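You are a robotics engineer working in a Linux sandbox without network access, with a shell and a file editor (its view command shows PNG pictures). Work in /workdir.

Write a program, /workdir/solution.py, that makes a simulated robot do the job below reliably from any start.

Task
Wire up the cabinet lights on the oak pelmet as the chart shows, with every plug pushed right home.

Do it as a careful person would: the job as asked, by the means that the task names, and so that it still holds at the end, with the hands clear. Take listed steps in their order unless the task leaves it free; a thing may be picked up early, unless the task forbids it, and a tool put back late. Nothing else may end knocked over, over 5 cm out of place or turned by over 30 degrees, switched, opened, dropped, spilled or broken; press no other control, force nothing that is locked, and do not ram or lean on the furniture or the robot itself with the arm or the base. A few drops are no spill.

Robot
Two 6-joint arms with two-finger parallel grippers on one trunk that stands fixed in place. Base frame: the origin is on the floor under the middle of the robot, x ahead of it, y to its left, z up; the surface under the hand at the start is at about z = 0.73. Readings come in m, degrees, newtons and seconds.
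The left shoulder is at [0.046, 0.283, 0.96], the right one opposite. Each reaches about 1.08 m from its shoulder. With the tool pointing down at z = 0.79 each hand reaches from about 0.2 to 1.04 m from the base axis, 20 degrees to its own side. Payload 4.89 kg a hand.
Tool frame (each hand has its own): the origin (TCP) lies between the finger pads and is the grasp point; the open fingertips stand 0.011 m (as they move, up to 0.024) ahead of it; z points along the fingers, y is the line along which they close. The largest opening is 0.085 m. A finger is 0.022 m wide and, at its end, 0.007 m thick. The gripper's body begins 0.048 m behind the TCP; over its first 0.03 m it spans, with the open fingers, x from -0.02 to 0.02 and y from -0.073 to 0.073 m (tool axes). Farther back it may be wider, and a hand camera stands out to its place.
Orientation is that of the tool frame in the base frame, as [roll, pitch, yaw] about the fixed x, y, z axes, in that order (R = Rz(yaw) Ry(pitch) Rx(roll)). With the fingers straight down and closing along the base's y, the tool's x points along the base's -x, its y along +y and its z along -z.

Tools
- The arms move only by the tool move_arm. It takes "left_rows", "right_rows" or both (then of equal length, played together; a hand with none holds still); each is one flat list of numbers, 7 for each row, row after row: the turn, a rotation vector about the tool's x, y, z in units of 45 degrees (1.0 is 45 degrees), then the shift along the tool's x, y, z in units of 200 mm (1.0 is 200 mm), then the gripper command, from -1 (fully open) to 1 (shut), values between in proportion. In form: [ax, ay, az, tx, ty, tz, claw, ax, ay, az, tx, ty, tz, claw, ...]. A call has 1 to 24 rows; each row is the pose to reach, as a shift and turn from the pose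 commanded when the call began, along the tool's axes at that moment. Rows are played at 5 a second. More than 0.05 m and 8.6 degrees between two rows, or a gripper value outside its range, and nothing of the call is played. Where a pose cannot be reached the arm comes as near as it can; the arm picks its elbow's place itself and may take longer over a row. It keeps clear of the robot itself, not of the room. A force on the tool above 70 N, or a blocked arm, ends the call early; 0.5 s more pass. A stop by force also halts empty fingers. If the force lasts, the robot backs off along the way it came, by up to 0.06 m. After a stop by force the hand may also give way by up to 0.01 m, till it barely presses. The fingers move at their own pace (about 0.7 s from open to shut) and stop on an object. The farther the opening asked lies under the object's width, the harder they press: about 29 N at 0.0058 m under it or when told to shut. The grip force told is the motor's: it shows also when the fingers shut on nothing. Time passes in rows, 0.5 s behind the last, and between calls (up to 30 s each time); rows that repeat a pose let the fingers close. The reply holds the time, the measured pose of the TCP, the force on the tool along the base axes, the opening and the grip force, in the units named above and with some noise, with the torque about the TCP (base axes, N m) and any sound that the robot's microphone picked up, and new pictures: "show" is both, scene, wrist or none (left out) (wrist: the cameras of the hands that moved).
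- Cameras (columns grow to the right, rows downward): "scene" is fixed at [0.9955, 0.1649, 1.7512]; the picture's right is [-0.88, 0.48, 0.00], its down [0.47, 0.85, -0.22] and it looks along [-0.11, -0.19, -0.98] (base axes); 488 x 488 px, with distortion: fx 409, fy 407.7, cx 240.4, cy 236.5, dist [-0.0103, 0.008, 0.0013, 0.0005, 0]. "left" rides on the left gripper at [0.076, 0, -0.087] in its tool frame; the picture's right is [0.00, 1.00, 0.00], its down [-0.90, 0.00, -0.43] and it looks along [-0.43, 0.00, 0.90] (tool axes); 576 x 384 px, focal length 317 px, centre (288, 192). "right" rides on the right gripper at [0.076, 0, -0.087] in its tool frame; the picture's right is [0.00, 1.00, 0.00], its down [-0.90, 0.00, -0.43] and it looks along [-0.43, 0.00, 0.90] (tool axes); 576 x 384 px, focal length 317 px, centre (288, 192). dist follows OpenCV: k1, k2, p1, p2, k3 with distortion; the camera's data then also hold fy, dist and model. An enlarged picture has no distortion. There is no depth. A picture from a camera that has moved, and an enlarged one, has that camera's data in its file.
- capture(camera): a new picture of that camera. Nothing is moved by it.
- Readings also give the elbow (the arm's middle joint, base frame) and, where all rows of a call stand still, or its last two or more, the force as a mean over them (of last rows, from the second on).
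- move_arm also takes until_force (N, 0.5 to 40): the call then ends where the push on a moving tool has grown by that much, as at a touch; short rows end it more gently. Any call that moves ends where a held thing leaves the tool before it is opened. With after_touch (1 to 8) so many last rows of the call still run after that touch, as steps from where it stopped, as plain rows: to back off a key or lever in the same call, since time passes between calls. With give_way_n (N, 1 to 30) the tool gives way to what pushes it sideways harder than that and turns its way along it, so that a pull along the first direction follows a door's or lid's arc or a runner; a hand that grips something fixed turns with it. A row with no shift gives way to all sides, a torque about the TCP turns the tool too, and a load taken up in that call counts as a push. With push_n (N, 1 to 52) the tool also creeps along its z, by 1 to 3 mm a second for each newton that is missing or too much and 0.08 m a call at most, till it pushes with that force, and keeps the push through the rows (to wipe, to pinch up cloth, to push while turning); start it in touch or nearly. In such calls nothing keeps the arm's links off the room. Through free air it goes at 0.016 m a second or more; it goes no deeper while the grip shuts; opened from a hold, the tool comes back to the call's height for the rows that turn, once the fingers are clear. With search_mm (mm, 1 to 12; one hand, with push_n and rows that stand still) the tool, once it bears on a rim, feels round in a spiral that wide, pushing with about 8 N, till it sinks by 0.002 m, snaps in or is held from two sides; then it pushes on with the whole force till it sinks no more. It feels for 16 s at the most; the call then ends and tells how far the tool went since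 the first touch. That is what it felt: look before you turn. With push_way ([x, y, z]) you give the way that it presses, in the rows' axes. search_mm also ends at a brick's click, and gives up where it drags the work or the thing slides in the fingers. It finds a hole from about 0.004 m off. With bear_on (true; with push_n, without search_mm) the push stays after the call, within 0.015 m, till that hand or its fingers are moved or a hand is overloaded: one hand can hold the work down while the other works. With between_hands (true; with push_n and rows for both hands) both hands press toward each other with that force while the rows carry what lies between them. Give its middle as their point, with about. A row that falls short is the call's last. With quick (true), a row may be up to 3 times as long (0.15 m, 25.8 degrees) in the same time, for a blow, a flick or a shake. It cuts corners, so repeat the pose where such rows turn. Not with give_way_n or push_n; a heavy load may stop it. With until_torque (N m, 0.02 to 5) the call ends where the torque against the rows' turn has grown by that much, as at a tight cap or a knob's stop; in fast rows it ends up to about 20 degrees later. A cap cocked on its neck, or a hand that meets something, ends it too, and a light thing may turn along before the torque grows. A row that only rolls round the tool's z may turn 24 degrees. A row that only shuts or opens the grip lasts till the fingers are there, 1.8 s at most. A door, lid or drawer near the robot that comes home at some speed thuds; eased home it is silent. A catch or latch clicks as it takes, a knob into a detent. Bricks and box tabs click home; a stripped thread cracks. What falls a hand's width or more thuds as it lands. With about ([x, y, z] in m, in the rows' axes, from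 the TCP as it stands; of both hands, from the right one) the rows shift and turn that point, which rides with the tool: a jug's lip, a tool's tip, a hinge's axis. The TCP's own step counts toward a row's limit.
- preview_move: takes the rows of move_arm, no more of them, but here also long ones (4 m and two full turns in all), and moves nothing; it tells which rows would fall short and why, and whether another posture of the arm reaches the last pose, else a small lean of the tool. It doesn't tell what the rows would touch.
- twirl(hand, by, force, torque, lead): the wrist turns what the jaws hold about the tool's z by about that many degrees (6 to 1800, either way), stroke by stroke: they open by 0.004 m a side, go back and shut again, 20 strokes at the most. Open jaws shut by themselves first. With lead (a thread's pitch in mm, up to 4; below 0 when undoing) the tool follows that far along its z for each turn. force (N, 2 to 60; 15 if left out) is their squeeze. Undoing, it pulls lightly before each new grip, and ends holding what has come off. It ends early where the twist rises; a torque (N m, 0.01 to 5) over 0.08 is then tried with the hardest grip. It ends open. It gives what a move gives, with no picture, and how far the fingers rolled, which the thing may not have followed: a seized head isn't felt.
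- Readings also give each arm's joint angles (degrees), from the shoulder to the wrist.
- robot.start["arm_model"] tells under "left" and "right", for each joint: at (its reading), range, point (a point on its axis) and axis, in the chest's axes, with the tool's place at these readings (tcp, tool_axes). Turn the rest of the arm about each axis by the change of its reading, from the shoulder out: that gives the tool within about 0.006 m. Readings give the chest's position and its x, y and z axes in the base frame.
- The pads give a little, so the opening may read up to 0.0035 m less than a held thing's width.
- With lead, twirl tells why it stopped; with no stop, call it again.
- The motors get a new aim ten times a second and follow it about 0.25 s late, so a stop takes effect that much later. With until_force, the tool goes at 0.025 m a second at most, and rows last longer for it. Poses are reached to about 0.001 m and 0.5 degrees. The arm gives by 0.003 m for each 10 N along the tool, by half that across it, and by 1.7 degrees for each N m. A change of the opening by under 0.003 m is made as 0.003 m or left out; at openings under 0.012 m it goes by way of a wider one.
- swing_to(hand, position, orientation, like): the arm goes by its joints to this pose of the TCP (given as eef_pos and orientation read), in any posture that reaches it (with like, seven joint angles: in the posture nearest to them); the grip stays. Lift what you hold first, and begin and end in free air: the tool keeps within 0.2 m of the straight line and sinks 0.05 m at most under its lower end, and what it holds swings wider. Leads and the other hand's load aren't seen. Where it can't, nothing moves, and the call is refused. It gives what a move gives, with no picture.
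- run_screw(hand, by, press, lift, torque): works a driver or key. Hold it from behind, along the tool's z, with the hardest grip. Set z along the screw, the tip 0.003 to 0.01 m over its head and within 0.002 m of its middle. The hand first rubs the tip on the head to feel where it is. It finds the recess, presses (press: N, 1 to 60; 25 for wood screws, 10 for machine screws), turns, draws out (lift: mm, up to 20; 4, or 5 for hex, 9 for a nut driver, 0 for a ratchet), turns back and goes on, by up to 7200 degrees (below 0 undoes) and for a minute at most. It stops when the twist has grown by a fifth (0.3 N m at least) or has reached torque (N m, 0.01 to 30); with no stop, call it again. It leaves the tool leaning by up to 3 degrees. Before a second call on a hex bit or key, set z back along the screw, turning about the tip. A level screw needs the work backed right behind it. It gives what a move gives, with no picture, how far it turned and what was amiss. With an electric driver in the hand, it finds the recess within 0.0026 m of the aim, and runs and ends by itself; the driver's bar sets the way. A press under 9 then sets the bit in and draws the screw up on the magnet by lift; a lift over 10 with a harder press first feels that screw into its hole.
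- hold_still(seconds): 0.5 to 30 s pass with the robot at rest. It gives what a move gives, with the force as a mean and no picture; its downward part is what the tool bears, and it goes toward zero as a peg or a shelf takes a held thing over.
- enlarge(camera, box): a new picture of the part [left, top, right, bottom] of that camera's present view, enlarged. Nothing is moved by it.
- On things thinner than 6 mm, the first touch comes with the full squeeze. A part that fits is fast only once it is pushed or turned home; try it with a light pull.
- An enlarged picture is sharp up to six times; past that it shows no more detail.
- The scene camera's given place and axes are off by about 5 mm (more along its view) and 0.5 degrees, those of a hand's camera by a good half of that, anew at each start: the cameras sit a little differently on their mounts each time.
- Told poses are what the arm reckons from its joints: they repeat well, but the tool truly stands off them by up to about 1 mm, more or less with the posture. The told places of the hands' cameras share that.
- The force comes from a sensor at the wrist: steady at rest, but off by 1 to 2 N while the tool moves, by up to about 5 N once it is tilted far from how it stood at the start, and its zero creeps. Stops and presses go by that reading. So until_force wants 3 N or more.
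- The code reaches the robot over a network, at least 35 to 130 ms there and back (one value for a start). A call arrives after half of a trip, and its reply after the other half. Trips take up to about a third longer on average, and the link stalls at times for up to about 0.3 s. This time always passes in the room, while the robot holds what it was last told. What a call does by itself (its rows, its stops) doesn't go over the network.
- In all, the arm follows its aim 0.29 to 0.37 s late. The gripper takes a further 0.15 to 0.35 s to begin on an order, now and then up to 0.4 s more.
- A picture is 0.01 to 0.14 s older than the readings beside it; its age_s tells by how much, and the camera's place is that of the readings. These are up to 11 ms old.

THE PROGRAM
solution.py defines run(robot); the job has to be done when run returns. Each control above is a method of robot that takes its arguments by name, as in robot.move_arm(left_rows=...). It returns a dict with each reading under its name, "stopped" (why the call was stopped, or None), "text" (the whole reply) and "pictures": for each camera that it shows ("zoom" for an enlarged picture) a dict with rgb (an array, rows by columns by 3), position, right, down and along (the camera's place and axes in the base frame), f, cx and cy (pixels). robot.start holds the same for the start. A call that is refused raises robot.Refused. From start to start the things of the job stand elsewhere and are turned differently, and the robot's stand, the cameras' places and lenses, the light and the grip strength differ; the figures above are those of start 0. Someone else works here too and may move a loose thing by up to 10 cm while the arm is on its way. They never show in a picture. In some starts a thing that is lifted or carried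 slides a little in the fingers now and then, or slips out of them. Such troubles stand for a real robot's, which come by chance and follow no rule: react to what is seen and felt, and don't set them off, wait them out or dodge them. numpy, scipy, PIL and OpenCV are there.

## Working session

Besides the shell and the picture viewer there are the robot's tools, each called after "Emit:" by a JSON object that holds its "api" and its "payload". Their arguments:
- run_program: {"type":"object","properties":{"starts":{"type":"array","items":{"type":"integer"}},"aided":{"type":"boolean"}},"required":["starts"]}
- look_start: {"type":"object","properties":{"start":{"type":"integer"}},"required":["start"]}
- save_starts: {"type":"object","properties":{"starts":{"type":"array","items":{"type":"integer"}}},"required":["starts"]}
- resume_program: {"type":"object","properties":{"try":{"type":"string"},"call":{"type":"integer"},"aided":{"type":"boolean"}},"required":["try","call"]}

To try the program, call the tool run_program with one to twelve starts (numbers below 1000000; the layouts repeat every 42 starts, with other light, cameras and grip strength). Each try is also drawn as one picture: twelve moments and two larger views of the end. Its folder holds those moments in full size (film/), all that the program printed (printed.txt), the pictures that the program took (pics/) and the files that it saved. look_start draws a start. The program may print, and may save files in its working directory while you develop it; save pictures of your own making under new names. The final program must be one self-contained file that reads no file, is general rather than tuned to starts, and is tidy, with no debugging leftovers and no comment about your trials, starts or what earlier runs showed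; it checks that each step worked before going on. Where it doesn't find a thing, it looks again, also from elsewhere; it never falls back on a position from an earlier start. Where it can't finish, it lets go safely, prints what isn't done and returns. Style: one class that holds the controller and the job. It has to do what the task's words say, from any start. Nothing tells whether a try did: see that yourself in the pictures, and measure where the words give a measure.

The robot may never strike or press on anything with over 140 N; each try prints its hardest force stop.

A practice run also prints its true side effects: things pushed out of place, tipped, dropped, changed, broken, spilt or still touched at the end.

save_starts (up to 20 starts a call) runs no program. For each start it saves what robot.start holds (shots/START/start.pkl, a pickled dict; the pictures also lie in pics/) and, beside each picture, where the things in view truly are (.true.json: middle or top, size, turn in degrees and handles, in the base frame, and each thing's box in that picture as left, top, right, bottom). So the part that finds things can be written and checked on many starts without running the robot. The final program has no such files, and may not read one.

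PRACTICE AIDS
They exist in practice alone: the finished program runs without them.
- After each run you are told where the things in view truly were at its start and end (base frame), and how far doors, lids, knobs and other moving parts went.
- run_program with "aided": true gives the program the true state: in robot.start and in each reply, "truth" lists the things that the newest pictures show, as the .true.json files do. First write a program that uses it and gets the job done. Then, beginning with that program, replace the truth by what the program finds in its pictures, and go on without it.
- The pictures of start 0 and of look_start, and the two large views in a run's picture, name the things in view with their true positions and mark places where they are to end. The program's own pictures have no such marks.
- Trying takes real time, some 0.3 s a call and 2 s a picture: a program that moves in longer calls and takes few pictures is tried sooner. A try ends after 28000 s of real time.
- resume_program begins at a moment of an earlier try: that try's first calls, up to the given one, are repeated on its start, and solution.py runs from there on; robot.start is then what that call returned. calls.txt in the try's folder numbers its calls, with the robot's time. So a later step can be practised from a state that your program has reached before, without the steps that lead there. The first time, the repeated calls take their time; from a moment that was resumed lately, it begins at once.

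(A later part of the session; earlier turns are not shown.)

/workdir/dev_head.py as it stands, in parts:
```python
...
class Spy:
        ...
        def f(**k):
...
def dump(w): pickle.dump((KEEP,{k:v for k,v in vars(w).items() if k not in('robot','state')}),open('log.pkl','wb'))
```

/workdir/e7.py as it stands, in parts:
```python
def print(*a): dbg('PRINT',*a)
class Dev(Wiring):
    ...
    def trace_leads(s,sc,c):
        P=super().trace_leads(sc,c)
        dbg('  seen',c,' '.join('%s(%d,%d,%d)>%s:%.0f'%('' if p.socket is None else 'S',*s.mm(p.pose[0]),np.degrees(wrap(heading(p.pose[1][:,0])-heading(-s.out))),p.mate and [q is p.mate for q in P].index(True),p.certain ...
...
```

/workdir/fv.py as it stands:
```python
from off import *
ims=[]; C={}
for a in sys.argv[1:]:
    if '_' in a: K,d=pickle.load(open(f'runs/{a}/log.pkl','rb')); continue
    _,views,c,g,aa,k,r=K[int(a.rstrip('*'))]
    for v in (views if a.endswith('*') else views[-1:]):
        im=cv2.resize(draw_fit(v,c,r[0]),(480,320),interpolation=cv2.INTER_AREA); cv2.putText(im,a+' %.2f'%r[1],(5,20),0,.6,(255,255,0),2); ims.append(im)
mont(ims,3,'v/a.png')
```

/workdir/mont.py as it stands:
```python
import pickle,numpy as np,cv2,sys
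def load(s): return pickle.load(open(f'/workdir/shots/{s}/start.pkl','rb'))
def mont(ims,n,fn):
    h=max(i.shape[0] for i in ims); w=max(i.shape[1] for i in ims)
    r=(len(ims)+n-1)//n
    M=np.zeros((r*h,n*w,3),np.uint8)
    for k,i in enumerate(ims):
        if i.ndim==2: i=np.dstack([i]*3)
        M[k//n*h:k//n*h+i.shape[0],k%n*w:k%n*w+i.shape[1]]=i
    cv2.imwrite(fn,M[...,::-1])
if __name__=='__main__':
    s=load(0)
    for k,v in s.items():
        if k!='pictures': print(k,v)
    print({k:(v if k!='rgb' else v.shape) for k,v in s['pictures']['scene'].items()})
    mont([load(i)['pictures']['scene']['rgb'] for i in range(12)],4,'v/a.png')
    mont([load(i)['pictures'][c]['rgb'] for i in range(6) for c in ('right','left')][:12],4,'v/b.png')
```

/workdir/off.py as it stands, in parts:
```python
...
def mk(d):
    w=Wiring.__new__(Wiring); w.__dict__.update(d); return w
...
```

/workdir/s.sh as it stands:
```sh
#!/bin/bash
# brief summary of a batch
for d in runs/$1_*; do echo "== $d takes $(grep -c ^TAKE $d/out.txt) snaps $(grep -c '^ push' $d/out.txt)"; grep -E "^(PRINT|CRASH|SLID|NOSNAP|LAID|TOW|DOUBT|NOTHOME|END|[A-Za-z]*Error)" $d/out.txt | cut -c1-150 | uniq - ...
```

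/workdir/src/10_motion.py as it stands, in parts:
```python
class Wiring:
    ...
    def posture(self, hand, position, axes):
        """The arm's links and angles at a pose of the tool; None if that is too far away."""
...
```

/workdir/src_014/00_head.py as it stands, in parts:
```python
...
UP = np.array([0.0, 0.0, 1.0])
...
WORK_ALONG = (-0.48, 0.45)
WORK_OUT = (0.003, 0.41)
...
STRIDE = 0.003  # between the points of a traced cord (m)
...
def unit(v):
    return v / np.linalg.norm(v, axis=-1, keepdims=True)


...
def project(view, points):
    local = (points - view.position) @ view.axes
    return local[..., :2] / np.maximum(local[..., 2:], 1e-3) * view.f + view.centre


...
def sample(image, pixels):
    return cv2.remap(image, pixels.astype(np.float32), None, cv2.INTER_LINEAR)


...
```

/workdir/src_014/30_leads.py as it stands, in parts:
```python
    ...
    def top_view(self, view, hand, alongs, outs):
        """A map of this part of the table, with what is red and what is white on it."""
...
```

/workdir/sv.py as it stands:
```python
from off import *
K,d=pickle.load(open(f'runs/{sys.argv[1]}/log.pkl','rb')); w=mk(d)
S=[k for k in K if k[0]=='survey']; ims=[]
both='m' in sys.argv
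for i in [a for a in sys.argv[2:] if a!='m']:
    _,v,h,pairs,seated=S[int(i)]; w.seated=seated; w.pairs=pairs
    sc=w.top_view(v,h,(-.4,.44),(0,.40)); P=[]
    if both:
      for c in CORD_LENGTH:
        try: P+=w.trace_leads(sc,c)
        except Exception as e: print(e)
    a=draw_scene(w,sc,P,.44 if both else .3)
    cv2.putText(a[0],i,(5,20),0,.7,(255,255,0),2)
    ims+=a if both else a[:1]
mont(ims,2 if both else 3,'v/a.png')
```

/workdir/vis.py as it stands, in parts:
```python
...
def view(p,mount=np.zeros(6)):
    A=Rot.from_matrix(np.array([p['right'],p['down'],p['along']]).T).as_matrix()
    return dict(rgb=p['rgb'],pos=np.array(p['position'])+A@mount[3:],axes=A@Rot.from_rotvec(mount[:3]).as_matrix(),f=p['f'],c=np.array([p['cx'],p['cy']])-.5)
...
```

```bash
cd /workdir && ./s.sh 016; grep -vE "^  fit" runs/016_start146/out.txt | cut -c1-260 | sed -n 25,110p
```

```text
== runs/016_start136 takes 11 snaps 10
      1 TOW left [139.  57.] [155. 199.] 4.7
      1 SLID None 20
      1 LAID [119.  90.]
      1 PRINT All leads are plugged in as the chart shows.
      1 END 781.1 [ 0.5654 -0.019   0.7306] [-0.0015  1.      0.    ]
     10 'heard': 'snap' 
== runs/016_start146 takes 12 snaps 10
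      1 TOW right [-170.   88.] [-157.  199.] 12.9
      1 NOSNAP [-4.8 -0.2 -0.3] [-0.5  1.1 -0.2] False [-1.1 -0.4  1.1] [ 0.2 -0.5  0.3] False
      1 NOTHOME 3 [-2.7  0.1  0.7] [-1.   0.9 -1.5] 45
      1 NOSNAP [-2.9 -0.1  0.2] [ 0.2  0.1 -0.2] False [0.1 0.5 2.4] [-0.1 -0.5 -0.3] False
      1 NOTHOME 3 [-2.3  0.7  0.7] [-0.7 -1.1 -2.8] 51
      1 NOSNAP [-2.7  1.2  0.8] [ 0.4 -0.  -0.2] False [0.5 1.  1.7] [ 0.1 -0.5 -0.1] False
      1 NOTHOME 3 [-2.7  0.9  0.9] [-0.1  0.1 -2.8] 57
      1 LAID [-96. 105.]
      1 SLID None 63
      1 LAID [-96. 150.]
      1 TOW left [309. 263.] [345.  90.] 8.7
      1 PRINT All leads are plugged in as the chart shows.
      1 END 1004.6 [ 0.6649 -0.0192  0.7297] [0.0007 1.     0.    ]
     10 'heard': 'snap' 
 held [-5.4 -0.  19.4] [180.   -0.2 180. ] 29
   # 172 247.0 right {'push_n': 16, 'search_mm': 4} stopped in row 3 (right hand): it sank and bears again, or is held from two [0.6873, -0.1516, 0.7797] [179.9, -1.0, -0.1] [0.3, -0.7, -0.5] 0.0124 {'the right tool went since the first touch': [-0.0035, 0.0, 
   # 173 250.4 right {'until_force': 26}  [0.6835, -0.1517, 0.7794] [179.9, -0.3, -0.2] [22.8, 1.0, -5.5] 0.0124 {'heard': 'snap'}
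 push [-4.4  0.4  0.7] [ 0.1  1.2 -0.1] False [-0.3  0.5  0.2] [ 0.1 -0.1 -0.2] True
 inspect 2 [-0.3  0.2 -0.3] [ 0.1 -1.7 -0.1] 32
survey 3 right call 187 t 264.5 [2, 6, 7]
  seen red (-189,156,-109)>1:242 (-204,196,-109)>0:242 (-72,36,-64)>3:242 S(-132,13,0)>2:242
  seen white (6,220,-59)>2:253 (165,268,75)>3:253 (-17,185,-59)>0:253 (175,227,75)>1:253
TOW right [-170.   88.] [-157.  199.] 12.9
   # 188 275.5 right {}  [0.7526, -0.1897, 0.8445] [-179.9, 0.0, 120.9] [-0.3, -0.6, -1.1] 0.0172 {}
   # 189 277.1 right {}  [0.7529, -0.1891, 0.7843] [-179.9, 0.0, 121.0] [-0.2, -0.3, 0.3] 0.0172 {}
   # 190 280.2 right {'until_force': 4}  [0.7523, -0.1886, 0.7547] [179.6, -0.1, 121.0] [0.3, 0.0, 0.2] 0.0172 {}
   # 191 281.8 right {}  [0.7522, -0.1885, 0.7547] [179.6, -0.1, 121.0] [0.7, 0.4, 0.1] 0.0028 {}
   # 192 284.5 right {'until_force': 6}  [0.7523, -0.1887, 0.8049] [179.6, -0.1, 121.0] [-0.6, -0.5, -0.3] 0.0028 {}
   # 193 289.8 right {'until_force': 6}  [0.8639, -0.1769, 0.7993] [-179.8, -0.1, 157.9] [-1.3, -0.2, -0.4] 0.0028 {}
   # 194 292.8 right {'until_force': 4} stopped in row 12 (right hand): the force on the tool changed by as much as [0.8651, -0.1773, 0.7634] [-179.8, -0.1, 157.8] [0.8, -0.7, 1.5] 0.0028 {'stopped in row 12 (right hand)': "the force on the tool changed by as 
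   # 195 294.4 right {}  [0.8651, -0.1773, 0.763] [-179.8, -0.1, 157.8] [-0.6, -0.6, -0.2] 0.0208 {}
   # 196 296.1 right {}  [0.8648, -0.1768, 0.8442] [-179.8, -0.1, 157.8] [-0.2, 0.2, 0.0] 0.0208 {}
survey 4 left call 205 t 303.2 [2, 6, 7]
  seen red (-206,196,-109)>1:129 (-192,157,-109)>0:129 (-140,84,5)>3:129 S(-133,13,0)>2:129
  seen white (163,269,75)>3:249 (4,221,-59)>2:249 (-20,185,-54)>1:249 (172,228,75)>0:249
TAKE red [-140.   84.] -> 3 left 0.3 True
   # 215 334.2 left {'until_force': 6}  [0.7969, -0.1543, 0.765] [-174.0, 4.9, -176.2] [-0.6, 0.0, -0.4] 0.0124 {'the left upper arm leant on something, up to 27 N': ''}
 took 4.7 True [ 6.1 -0.  21.3] [180.    0.2   0. ] 0.0124 retreat
   # 216 336.5 left {'until_force': 6}  [0.7973, -0.1536, 0.8017] [-174.1, 4.7, -176.1] [0.4, 0.5, -0.8] 0.0124 {'the left upper arm leant on something, up to 27 N': ''}
 held [ 7.7  0.  21.2] [180.    0.8   0. ] 39
   # 221 358.2 left {'push_n': 16, 'search_mm': 4} stopped in row 3 (left hand): it sank and bears again, or is held from two  [0.6896, -0.0988, 0.7811] [179.5, 1.9, 179.8] [0.9, 0.3, 1.0] 0.0124 {'the left tool went since the first touch': [-0.0039, -0.0004, 
   # 222 361.5 left {'until_force': 26} stopped in row 13 (left hand): the force on the tool changed by as much as  [0.6873, -0.0984, 0.7814] [-179.8, 2.2, -179.7] [0.8, -1.0, -1.0] 0.0124 {'stopped in row 13 (left hand)': "the force on the tool changed by as 
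NOSNAP [-4.8 -0.2 -0.3] [-0.5  1.1 -0.2] False [-1.1 -0.4  1.1] [ 0.2 -0.5  0.3] False
NOTHOME 3 [-2.7  0.1  0.7] [-1.   0.9 -1.5] 45
   # 237 393.9 right {'until_force': 26} stopped in row 12 (right hand): the force on the tool changed by as much as [0.6882, -0.0977, 0.7769] [-180.0, 1.1, 179.9] [-0.8, -1.2, -0.2] 0.0124 {'stopped in row 12 (right hand)': "the force on the tool changed by a
NOSNAP [-2.9 -0.1  0.2] [ 0.2  0.1 -0.2] False [0.1 0.5 2.4] [-0.1 -0.5 -0.3] False
NOTHOME 3 [-2.3  0.7  0.7] [-0.7 -1.1 -2.8] 51
   # 251 425.1 right {'until_force': 26} stopped in row 12 (right hand): the force on the tool changed by as much as [0.6885, -0.0991, 0.7767] [-179.8, 1.1, 179.6] [0.2, -3.9, 0.5] 0.0132 {'stopped in row 12 (right hand)': "the force on the tool changed by as 
NOSNAP [-2.7  1.2  0.8] [ 0.4 -0.  -0.2] False [0.5 1.  1.7] [ 0.1 -0.5 -0.1] False
NOTHOME 3 [-2.7  0.9  0.9] [-0.1  0.1 -2.8] 57
   # 268 466.3 right {'until_force': 4} stopped in row 19 (right hand): the force on the tool changed by as much as [0.779, -0.1155, 0.7578] [-179.8, 0.5, 179.6] [-0.6, -0.3, 1.3] 0.0124 {'stopped in row 19 (right hand)': "the force on the tool changed by as m
LAID [-96. 105.]
survey 5 right call 278 t 472.0 [2, 6, 7]
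  seen red (-205,196,-109)>1:137 (-191,156,-109)>0:137 (-82,99,-64)>3:137 S(-132,13,0)>2:137
  seen white (6,219,-54)>3:144 (166,269,75)>2:144 (175,228,75)>1:144 (-17,185,-59)>0:144
TAKE red [-82.  99.] -> 3 right 8.0 True
 took 14.2 True [ 6.3 -0.  19.6] [180.   -0.2   0. ] 0.0128 
SLID None 63
   # 291 508.0 right {'until_force': 4} stopped in row 18 (right hand): the force on the tool changed by as much as [0.8225, -0.1154, 0.7612] [179.8, 0.1, 180.0] [0.1, -1.1, 1.6] 0.0128 {'stopped in row 18 (right hand)': "the force on the tool changed by as mu
LAID [-96. 150.]
survey 6 left call 302 t 517.9 [2, 6, 7]
  seen red (-206,196,-109)>1:25 (-191,157,-109)>0:25 (-101,117,-39)>3:25 S(-133,13,0)>2:25
  seen white (162,269,75)>3:247 (-20,184,-54)>2:247 (3,219,-54)>1:247 (172,227,75)>0:247
TAKE red [-101.  117.] -> 3 right 5.0 True
 took 5.4 True [-11.    0.   19.2] [180.   -0.1 180. ] 0.0124 retreat
 held [-11.   0.  19.] [180.    0.1 180. ] 69
   # 318 570.0 right {'push_n': 16, 'search_mm': 6} stopped in row 3 (right hand): it sank and bears again, or is held from two [0.6939, -0.0986, 0.7763] [-179.4, -0.7, -0.8] [0.4, -1.0, -1.5] 0.0124 {'the right tool went since the first touch': [-0.0038, -0.0
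   # 319 573.1 right {'until_force': 26} stopped in row 12 (right hand): the force on the tool changed by as much as [0.6907, -0.0983, 0.7776] [-179.6, -1.4, -0.5] [-1.5, 0.4, 0.1] 0.0124 {'stopped in row 12 (right hand)': "the force on the tool changed by as 
   # 321 577.8 right {'until_force': 38}  [0.6878, -0.0981, 0.7787] [-179.7, -1.0, -0.3] [28.7, 2.5, -5.5] 0.0124 {'heard': 'snap'}
 push [-5.2  0.9 -2.4] [-0.6  0.6 -0.8] False [ 0.8  0.5 -0.1] [-0.2 -0.3 -0.1] True
 inspect 3 [-0.7  0.1 -1. ] [-3.2 -1.4 -1.2] 72
survey 7 right call 335 t 592.2 [2, 3, 6, 7]
  seen red (-203,196,-109)>1:inf (-189,156,-109)>0:inf
  seen white (5,219,-54)>2:249 (165,268,75)>3:249 (-17,185,-59)>0:249 (174,227,75)>1:249
TAKE red [-189.  156.] -> 0 right 1.8 True
 took 1.7 True [ 6.3  0.  19.8] [180.   -0.1   0. ] 0.0124 
 held [ 5.4  0.  19.8] [180.    0.2   0. ] 79
   # 348 634.0 right {'push_n': 16, 'search_mm': 4} stopped in row 3 (right hand): it sank and bears again, or is held from two [0.6874, -0.2598, 0.7803] [179.7, 1.5, 179.9] [-0.1, -0.7, -1.4] 0.0124 {'the right tool went since the first touch': [-0.0036, -0.0
   # 349 637.4 right {'until_force': 26} stopped in row 13 (right hand): the force on the tool changed by as much as [0.6835, -0.2598, 0.7801] [179.9, 1.1, 179.8] [0.7, -0.2, -2.6] 0.0124 {'heard': 'snap', 'stopped in row 13 (right hand)': "the force on the to
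 push [-4.8  0.3  1.1] [-0.3  1.3 -0.1] False [-0.8  0.3  0.9] [-0.2  0.9 -0.2] True
 inspect 0 [-0.6 -0.2  0.5] [ 0.2 -0.7 -0.1] 82
survey 8 right call 362 t 646.5 [0, 2, 3, 6, 7]
  seen red (-204,197,-104)>1:inf S(-240,13,0)>0:inf
  seen white (6,220,-59)>2:146 (166,269,75)>3:146 (-17,185,-59)>0:146 (175,228,75)>1:146
TAKE red [-204.  197.] -> 1 right 1.6 True
 took 1.5 True [ 5.4 -0.  18.9] [180.    0.2   0. ] 0.0124 
 held [ 4.7  0.  19. ] [180.    0.5   0. ] 89
   # 375 684.5 right {'push_n': 16, 'search_mm': 4} stopped in row 3 (right hand): it sank and bears again, or is held from two [0.6824, -0.1977, 0.7791] [-180.0, 1.7, -179.9] [2.3, -0.2, -2.2] 0.0124 {'the right tool went since the first touch': [-0.0069, 0.0
 push [-0.5  0.3  0.6] [0.  1.2 0.1] True [-0.3  0.4  0.3] [ 0.1 -0.1  0. ] True
 inspect 1 [-0.6 -0.2  0.4] [ 0.6 -1.6 -0.1] 92
survey 9 left call 390 t 700.0 [0, 1, 2, 3, 6, 7]
  seen white (163,269,75)>3:251 (4,220,-59)>2:251 (-19,185,-59)>1:251 (172,228,75)>0:251
TAKE white [-19. 185.] -> 4 right 0.7 True
 took 0.5 True [ 6.6 -0.  19.2] [180.    0.4   0. ] 0.0124 
 held [ 6.2 -0.  19.1] [180.    0.5   0. ] 99
   # 404 739.3 right {'push_n': 16, 'search_mm': 4} stopped in row 3 (right hand): it sank and bears again, or is held from two [0.684, -0.0536, 0.7794] [-179.9, 1.5, -179.9] [1.3, -0.4, -0.7] 0.0124 {'the right tool went since the first touch': [-0.0097, -0.0
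 push [-0.3  0.4  0.5] [0.1 1.  0.1] True [0.  0.6 0.3] [-0.  -0.2 -0.2] True
 inspect 4 [-0.6 -0.  -0.5] [-1.9 -0.2 -0.2] 105
survey 10 left call 421 t 757.7 [0, 1, 2, 3, 4, 6, 7]
  seen white (163,269,75)>2:249 (4,220,-54)>3:249 (172,228,75)>0:249 S(-35,13,0)>1:249
```

```bash
cd /workdir && grep -l "leant" runs/*/out.txt; grep -h leant runs/*/out.txt | cut -c1-200; python3 fv.py 016_start146 33 36 39 42 63 69 72; cp v/a.png v/b.png; python3 sv.py 016_start146 2 3 4 5 6 7
```

```text
runs/012_start1/out.txt
runs/012_start2/out.txt
runs/016_start146/out.txt
   # 53 42.8 left {} stopped in row 20 (left hand): the arm was blocked (forearm on something ou [0.4547, 0.4406, 1.1228] [-179.9, -0.7, -176.2] [-0.6, 0.9, -0.8] 0.0853 {'the left forearm leant on so
   # 54 43.9 left {} stopped in row 2 (left hand): the arm was blocked (forearm on something out [0.4525, 0.4532, 1.1262] [-179.9, -0.4, -178.1] [-0.3, -0.9, 0.2] 0.0853 {'the left forearm leant on so
   # 325 572.5 left {}  [0.7807, 0.5137, 0.8617] [-179.9, -0.1, -7.5] [-0.2, -0.1, -0.6] 0.0853 {'the left forearm leant on something, up to 12 N': ''}
   # 326 574.5 left {} stopped in row 3 (left hand): the arm was blocked (forearm on something out [0.7845, 0.5058, 0.8576] [-179.7, -0.4, -2.2] [-0.8, 0.3, -1.0] 0.0853 {'the left forearm leant on so
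   # 215 334.2 left {'until_force': 6}  [0.7969, -0.1543, 0.765] [-174.0, 4.9, -176.2] [-0.6, 0.0, -0.4] 0.0124 {'the left upper arm leant on something, up to 27 N': ''}
   # 216 336.5 left {'until_force': 6}  [0.7973, -0.1536, 0.8017] [-174.1, 4.7, -176.1] [0.4, 0.5, -0.8] 0.0124 {'the left upper arm leant on something, up to 27 N': ''}Traceback (most recent call last):
  File "/workdir/fv.py", line 5, in <module>
    _,views,c,g,aa,k,r=K[int(a.rstrip('*'))]
    ^^^^^^^^^^^^^^^^^^
ValueError: not enough values to unpack (expected 7, got 5)
```

View /workdir/v/b.png

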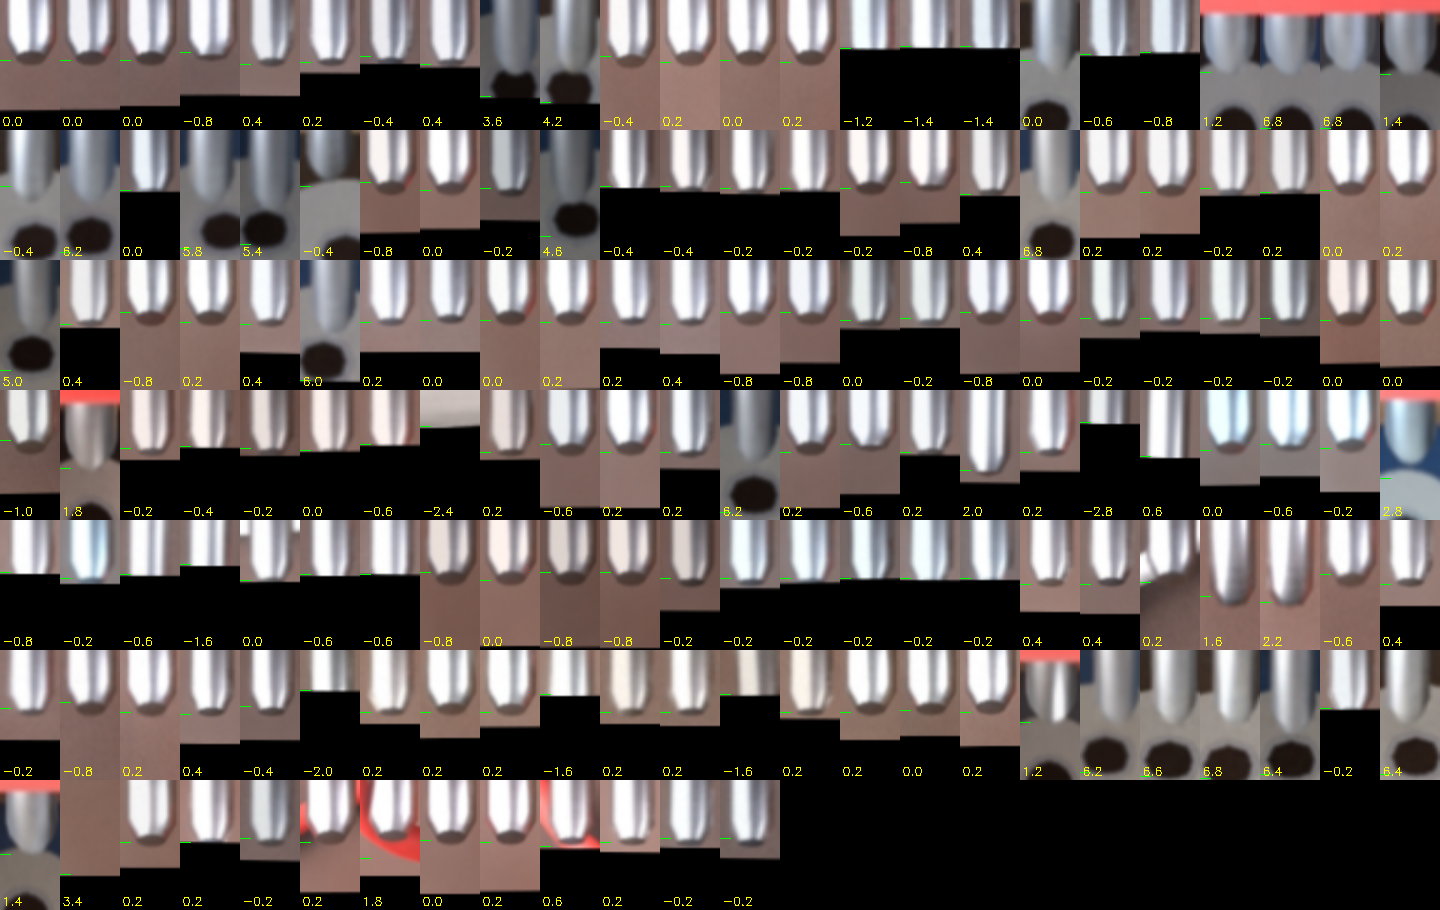

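View /workdir/v/a.png

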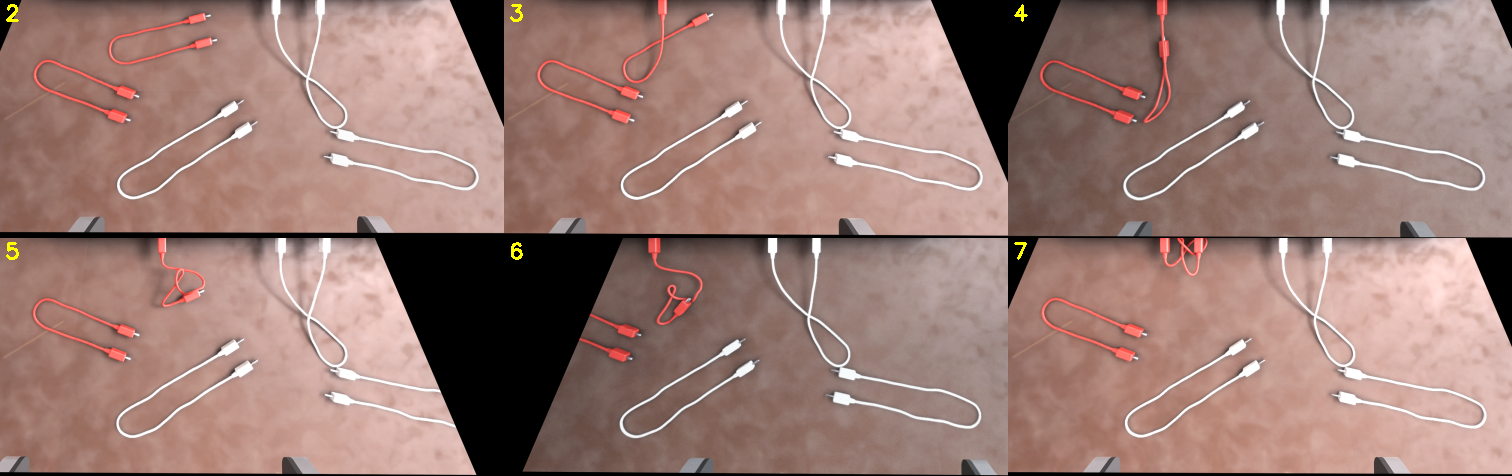

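```bash
cd /workdir && python3 fv.py 016_start146 35 38 39 42 59 62 63 69 72
```

```text
(no output)
```

View /workdir/v/a.png

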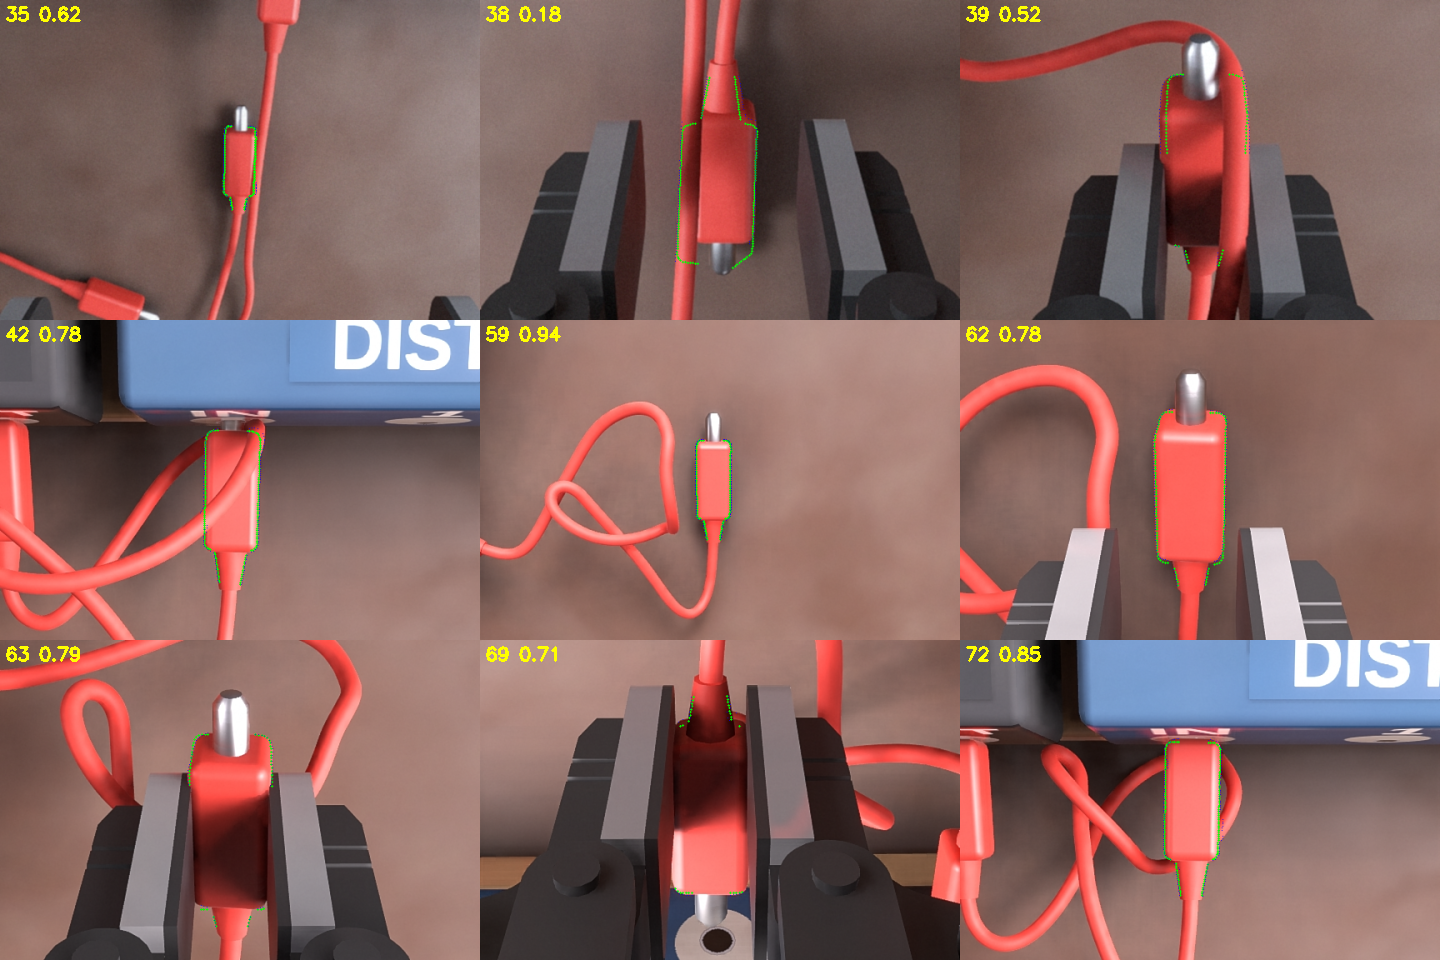

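```bash
cd /workdir && cat > t.py <<'E'
from off import *
import json
K,d=pickle.load(open('runs/016_start146/log.pkl','rb')); w=mk(d)
print(w.ridge, w.arms['left'])
for p in ([0.7969, -0.1543, 0.765],[0.752, -0.1543, 0.761]):
    P=w.posture('left',np.array(p),Rotation.from_euler('xyz',[-174.0, 4.9, -176.2],degrees=True).as_matrix())
    g=np.linalg.norm(np.cross(P.links - w.ridge[0], w.ridge[1]), axis=1); print(g.min(),g.argmin(),P.links[g.argmin()],P.links[29],P.links[30],np.degrees(P.bend))
for r in sorted(glob.glob('runs/01[46]_*')):
    K,d=pickle.load(open(r+'/log.pkl','rb')); n=int(r.split('start')[1])%42
    T=[t for f in glob.glob(f'shots/{n}/pics/*scene.true.json') for t in (lambda j:j if isinstance(j,list) else j['things'])(json.load(open(f))) if 'chart' in t['name']]
    print(r,d['ridge'][0],T and {k:T[0][k] for k in T[0] if k in('centre','size','yaw','foot_top_z')})
E
python3 t.py
```

```text
(array([ 0.3622, -0.0216,  0.9942]), array([-0.018 ,  0.9998,  0.    ])) namespace(base=array([0.0602, 0.42  , 0.96  ]), offsets=array([ 0.   , -0.138, -0.138, -0.007, -0.007, -0.134, -0.134]), upper=0.4250257783814098, fore=0.3919955477456839, tool=0.242126695186484, limits=array([[-2.9671,  2.9671],
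       [-1.6581,  1.9548],
       [ 0.    ,  0.    ],
       [ 0.0349,  2.8623],
       [-1.1519,  4.7647],
       [-2.9671,  2.9671],
       [-3.0543,  3.0543]]), wrist=0.09995307999999997)
0.07881592114026496 28 [0.3387 0.1073 1.0701] [0.351  0.1005 1.074 ] [0.4181 0.2211 1.074 ] 27.625150379741385
0.13381985640183847 27 [0.3035 0.1163 1.1156] [0.3267 0.1026 1.1271] [0.3968 0.2215 1.1271] 43.94833592563426
runs/014_start131 [0.2675 0.0779 0.9937] []
runs/014_start134 [ 0.2729 -0.0251  0.9946] {'centre': [0.324, -0.043, 0.863], 'size': [0.42, 0.193, 0.265], 'yaw': 90.0, 'foot_top_z': [0.73, 0.995]}
runs/014_start135 [ 0.2809 -0.0203  0.9938] {'centre': [0.335, 0.021, 0.863], 'size': [0.42, 0.193, 0.265], 'yaw': 92.0, 'foot_top_z': [0.73, 0.995]}
runs/014_start136 [ 0.2681 -0.008   0.9931] []
runs/014_start137 [0.2734 0.0334 0.9936] []
runs/014_start138 [ 0.337  -0.0179  0.9944] []
runs/014_start139 [ 0.2775 -0.0184  0.9944] {'centre': [0.334, 0.01, 0.863], 'size': [0.42, 0.193, 0.265], 'yaw': 89.0, 'foot_top_z': [0.73, 0.995]}
runs/014_start140 [ 0.3199 -0.0162  0.9935] []
runs/014_start141 [ 0.2823 -0.0286  0.9944] []
runs/014_start142 [ 0.2644 -0.0186  0.9936] {'centre': [0.318, -0.038, 0.863], 'size': [0.42, 0.193, 0.265], 'yaw': 91.0, 'foot_top_z': [0.73, 0.995]}
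runs/014_start143 [1.0312 0.0182 0.994 ] []
runs/014_start146 [ 0.3623 -0.022   0.9945] {'centre': [0.415, -0.017, 0.863], 'size': [0.42, 0.193, 0.265], 'yaw': 91.0, 'foot_top_z': [0.73, 0.995]}
runs/016_start136 [ 0.2683 -0.0073  0.9931] []
runs/016_start146 [ 0.3622 -0.0216  0.9942] {'centre': [0.415, -0.017, 0.863], 'size': [0.42, 0.193, 0.265], 'yaw': 91.0, 'foot_top_z': [0.73, 0.995]}
```

```bash
cd /workdir && cat > t.py <<'E'
from off import *
import re
A=[]
for r in sorted(glob.glob('runs/01[2346]_*')):
    try: K,d=pickle.load(open(r+'/log.pkl','rb'))
    except: continue
    w=mk(d)
    if w.ridge is None: continue
    T=open(r+'/out.txt').read().split('\n'); hand=None
    def add(h,p,a,tag):
        P=w.posture(h,p,a)
        if P is None: return
        g=np.linalg.norm(np.cross(P.links - w.ridge[0], w.ridge[1]), axis=1); A.append((g.min().round(4),r[5:],h,g.argmin(),P.links[g.argmin()].round(3),round(np.degrees(P.pan)),round(np.degrees(P.bend)),tag))
    for l in T:
        if l.startswith('TAKE'): hand='left' if 'left' in l else 'right'
        if l.startswith('  fit'): k=int(l.split()[1])
        if l.startswith(' took'):
            p,a=K[k][1][-1].tool; add(hand,p-.025*UP,a,'grip')
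        m=re.match(r"   # \d+ \S+ (\w+) .*?(\[[-\d., ]+\]) (\[[-\d., ]+\])",l)
        if m: add(m[1],np.array(eval(m[2])),Rotation.from_euler('xyz',eval(m[3]),degrees=True).as_matrix(),'LEANT' if 'leant' in l else '')
for a in sorted(A,key=lambda a:a[0])[:22]: print(*a)
print()
for a in sorted(A,key=lambda a:a[5]*(1 if a[2]=='left' else -1))[:10]: print(*a)
E
python3 t.py; ls runs/016_start146/film; grep -n "^21[0-9] " runs/016_start146/calls.txt; cat runs/016_start146/printed.txt
```

```text
0.0782 016_start146 left 20 [0.333 0.283 1.069] 0 40 
0.0782 016_start146 left 20 [0.333 0.283 1.069] 0 40 
0.0787 014_start146 left 20 [0.333 0.283 1.07 ] 0 40 
0.0787 014_start146 left 20 [0.333 0.283 1.07 ] 0 40 
0.0788 016_start146 left 28 [0.339 0.107 1.07 ] -29 28 LEANT
0.079 016_start146 right 24 [ 0.34  -0.19   1.069] 17 34 grip
0.0795 013_start4 right 22 [ 0.343 -0.243  1.069] 8 37 grip
0.0801 014_start146 right 24 [ 0.34  -0.191  1.07 ] 17 34 grip
0.0805 012_start4 right 22 [ 0.342 -0.243  1.07 ] 8 37 grip
0.0886 016_start146 left 19 [0.316 0.284 1.073] 0 39 
0.0888 014_start146 left 19 [0.315 0.283 1.073] 0 40 
0.0896 014_start134 right 15 [ 0.228 -0.255  1.07 ] 9 56 grip
0.0902 014_start146 left 21 [0.322 0.242 1.078] -8 41 grip
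0.0911 014_start131 right 16 [ 0.223 -0.233  1.072] 15 54 grip
0.0911 016_start146 left 27 [0.324 0.116 1.078] -29 26 LEANT
0.0916 014_start134 left 16 [0.226 0.238 1.076] -14 56 grip
0.092 013_start1 right 20 [ 0.221 -0.164  1.075] 31 42 
0.0925 014_start140 right 18 [ 0.277 -0.251  1.074] 8 47 grip
0.0925 016_start146 left 19 [0.314 0.283 1.076] 0 38 
0.093 014_start146 left 19 [0.313 0.283 1.077] 0 39 
0.0931 014_start142 right 15 [ 0.225 -0.257  1.076] 8 60 grip
0.0935 016_start146 left 21 [0.321 0.242 1.08 ] -8 42 grip

0.5469 012_start36 right 59 [ 0.478 -0.004  0.997] 45 87 grip
0.1171 013_start1 right 22 [ 0.202 -0.127  1.091] 39 38 
0.1048 013_start1 right 23 [ 0.216 -0.116  1.085] 39 39 
0.1048 013_start1 right 23 [ 0.216 -0.116  1.085] 39 39 
0.129 013_start1 right 22 [ 0.197 -0.131  1.103] 39 35 
0.1173 013_start1 right 22 [ 0.204 -0.129  1.093] 38 38 
0.1949 013_start1 left 19 [0.147 0.179 1.135] -38 71 
0.1946 014_start137 left 18 [0.137 0.187 1.128] -38 72 
0.1527 014_start137 left 20 [0.183 0.163 1.114] -36 60 grip
0.5395 012_start36 right 59 [ 0.483 -0.119  0.997] 35 101 grip
00_0s.png
01_29s.png
02_66s.png
03_111s.png
04_172s.png
05_222s.png
06_312s.png
07_399s.png
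08_557s.png
09_693s.png
10_910s.png
11_1005s.png
210:210 320.9 s move_arm
211:211 321.1 s enlarge
212:212 327.1 s move_arm
213:213 329.7 s move_arm
214:214 331.2 s move_arm
215:215 334.2 s move_arm
216:216 336.5 s move_arm
217:217 341.2 s move_arm
218:218 341.3 s enlarge
219:219 343.4 s move_arm
```

```bash
cd /workdir && cat > t.py <<'E'
from off import *
import re
from multiprocessing import Pool
def one(r):
    K,d=pickle.load(open(r+'/log.pkl','rb')); w=mk(d); S=[k for k in K if k[0]=='survey']; out=[]
    def scene(i):
        _,v,h,pairs,seated=S[i]; w.seated=seated; w.pairs=pairs
        sc=w.top_view(v,h,WORK_ALONG,WORK_OUT); P=[]
        for c in sorted({w.colour[k] for k in w.colour.keys()-seated}): P+=w.trace_leads(sc,c)
        return sc,P
    T=open(r+'/out.txt').read().split('\n')
    for n,l in enumerate(T):
        if l.startswith('survey'): i=int(l.split()[1])
        if l.startswith('TOW'):
            nx=next(m for m in T[n+1:] if m.startswith(('PRINT','survey')))
            if nx.startswith('PRINT'): continue
            a=[float(x)/1e3 for x in re.findall(r'-?\d+\.',l)[:4]]
            sc,P=scene(i); sc2,P2=scene(i+1)
            out.append(dict(run=r[5:],i=i,a=a,P=[dict(pose=p.pose,cord=p.cord,socket=p.socket,colour=p.colour) for p in P],P2=[dict(pose=p.pose,socket=p.socket,colour=p.colour) for p in P2],
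              ims=[sample(s.view.rgb,project(s.view,s.grid))[::2,::2] for s in(sc,sc2)],frame=(w.origin,w.along,w.out)))
    return out
with Pool(2) as p: R=sum(p.map(one,sorted(glob.glob('runs/01[346]_*'))),[])
pickle.dump(R,open('tows.pkl','wb')); print(len(R))
E
time python3 t.py
cat > t2.py <<'E'
from off import *
R=pickle.load(open('tows.pkl','rb')); ims=[]
for t in R:
    o,al,ou=t['frame']; f=lambda p:(p-o)@np.transpose([al,ou]); S,E=np.reshape(t['a'],(2,2))
    c=[(np.linalg.norm(f(p['cord'])-S,axis=1).min()+1e-5*np.linalg.norm(f(p['cord'])-S,axis=1).argmin(),n) for n,p in enumerate(t['P']) if p['socket'] is None]
    p=t['P'][min(c)[1]]; cord=f(p['cord']); k=np.linalg.norm(cord-S,axis=1).argmin()
    others=[f(q['pose'][0]) for q in t['P'] if q is not p]
    res=[]
    for leash in (np.sqrt(max((k*STRIDE+.023)**2-.045**2,.02**2)),k*STRIDE+.023):
        b=f(p['pose'][0])
        for h in np.linspace(S,E,12):
            g=b-h; b=h+g*min(1,leash/np.linalg.norm(g))
        res.append((b,unit(g)))
    q=min((q for q in t['P2'] if q['colour']==p['colour'] and q['socket'] is None),key=lambda q:np.linalg.norm(f(q['pose'][0])-b))
    print(t['run'],t['i'],k,[(np.round(1e3*(f(q['pose'][0])-b)@np.array([u,[-u[1],u[0]]]).T)) for b,u in res])
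    px=lambda x:tuple(np.round((x-[WORK_ALONG[0],WORK_OUT[0]])*1e3).astype(int))
    A,B=[i.copy() for i in t['ims']]
    cv2.arrowedLine(A,px(S),px(E),(0,255,0),1); b,u=res[0]; cv2.arrowedLine(B,px(b-.013*u),px(b+.02*u),(0,0,255),2)
    x=int(np.clip(px((S+E+b)/3)[0]-150,0,A.shape[1]-300)); cv2.putText(A,t['run'][2:].replace('start','')+' '+str(t['i']),(x+3,290),0,.6,(255,255,0),2)
    ims.append(cv2.resize(np.hstack([A[:300,x:x+300],B[:300,x:x+300],np.zeros((300,8,3),np.uint8)]),None,fx=.66,fy=.66,interpolation=cv2.INTER_AREA))
mont(ims,4,'v/a.png')
E
python3 t2.py
```

```text
13
013_start1 8 16 [array([20., 13.]), array([ 5., 10.])]
013_start2 5 26 [array([14.,  0.]), array([3., 7.])]
013_start36 12 18 [array([21., -2.]), array([6., 4.])]
014_start137 5 18 [array([48., 17.]), array([34., 13.])]
014_start137 10 24 [array([11., 12.]), array([-0., 10.])]
014_start137 12 12 [array([22., 35.]), array([ 5., 29.])]
014_start138 12 6 [array([27., 13.]), array([ 5., 15.])]
014_start146 1 46 [array([17., 10.]), array([10., 12.])]
014_start146 4 26 [array([ 21., -27.]), array([  9., -32.])]
014_start146 12 40 [array([12., 10.]), array([5., 6.])]
016_start136 1 48 [array([19., 17.]), array([13., 20.])]
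016_start146 3 28 [array([ 18., -20.]), array([  7., -25.])]
016_start146 12 40 [array([11., -0.]), array([ 3., -4.])]
real	1m24.316s
user	1m48.069s
sys	0m5.938s
```

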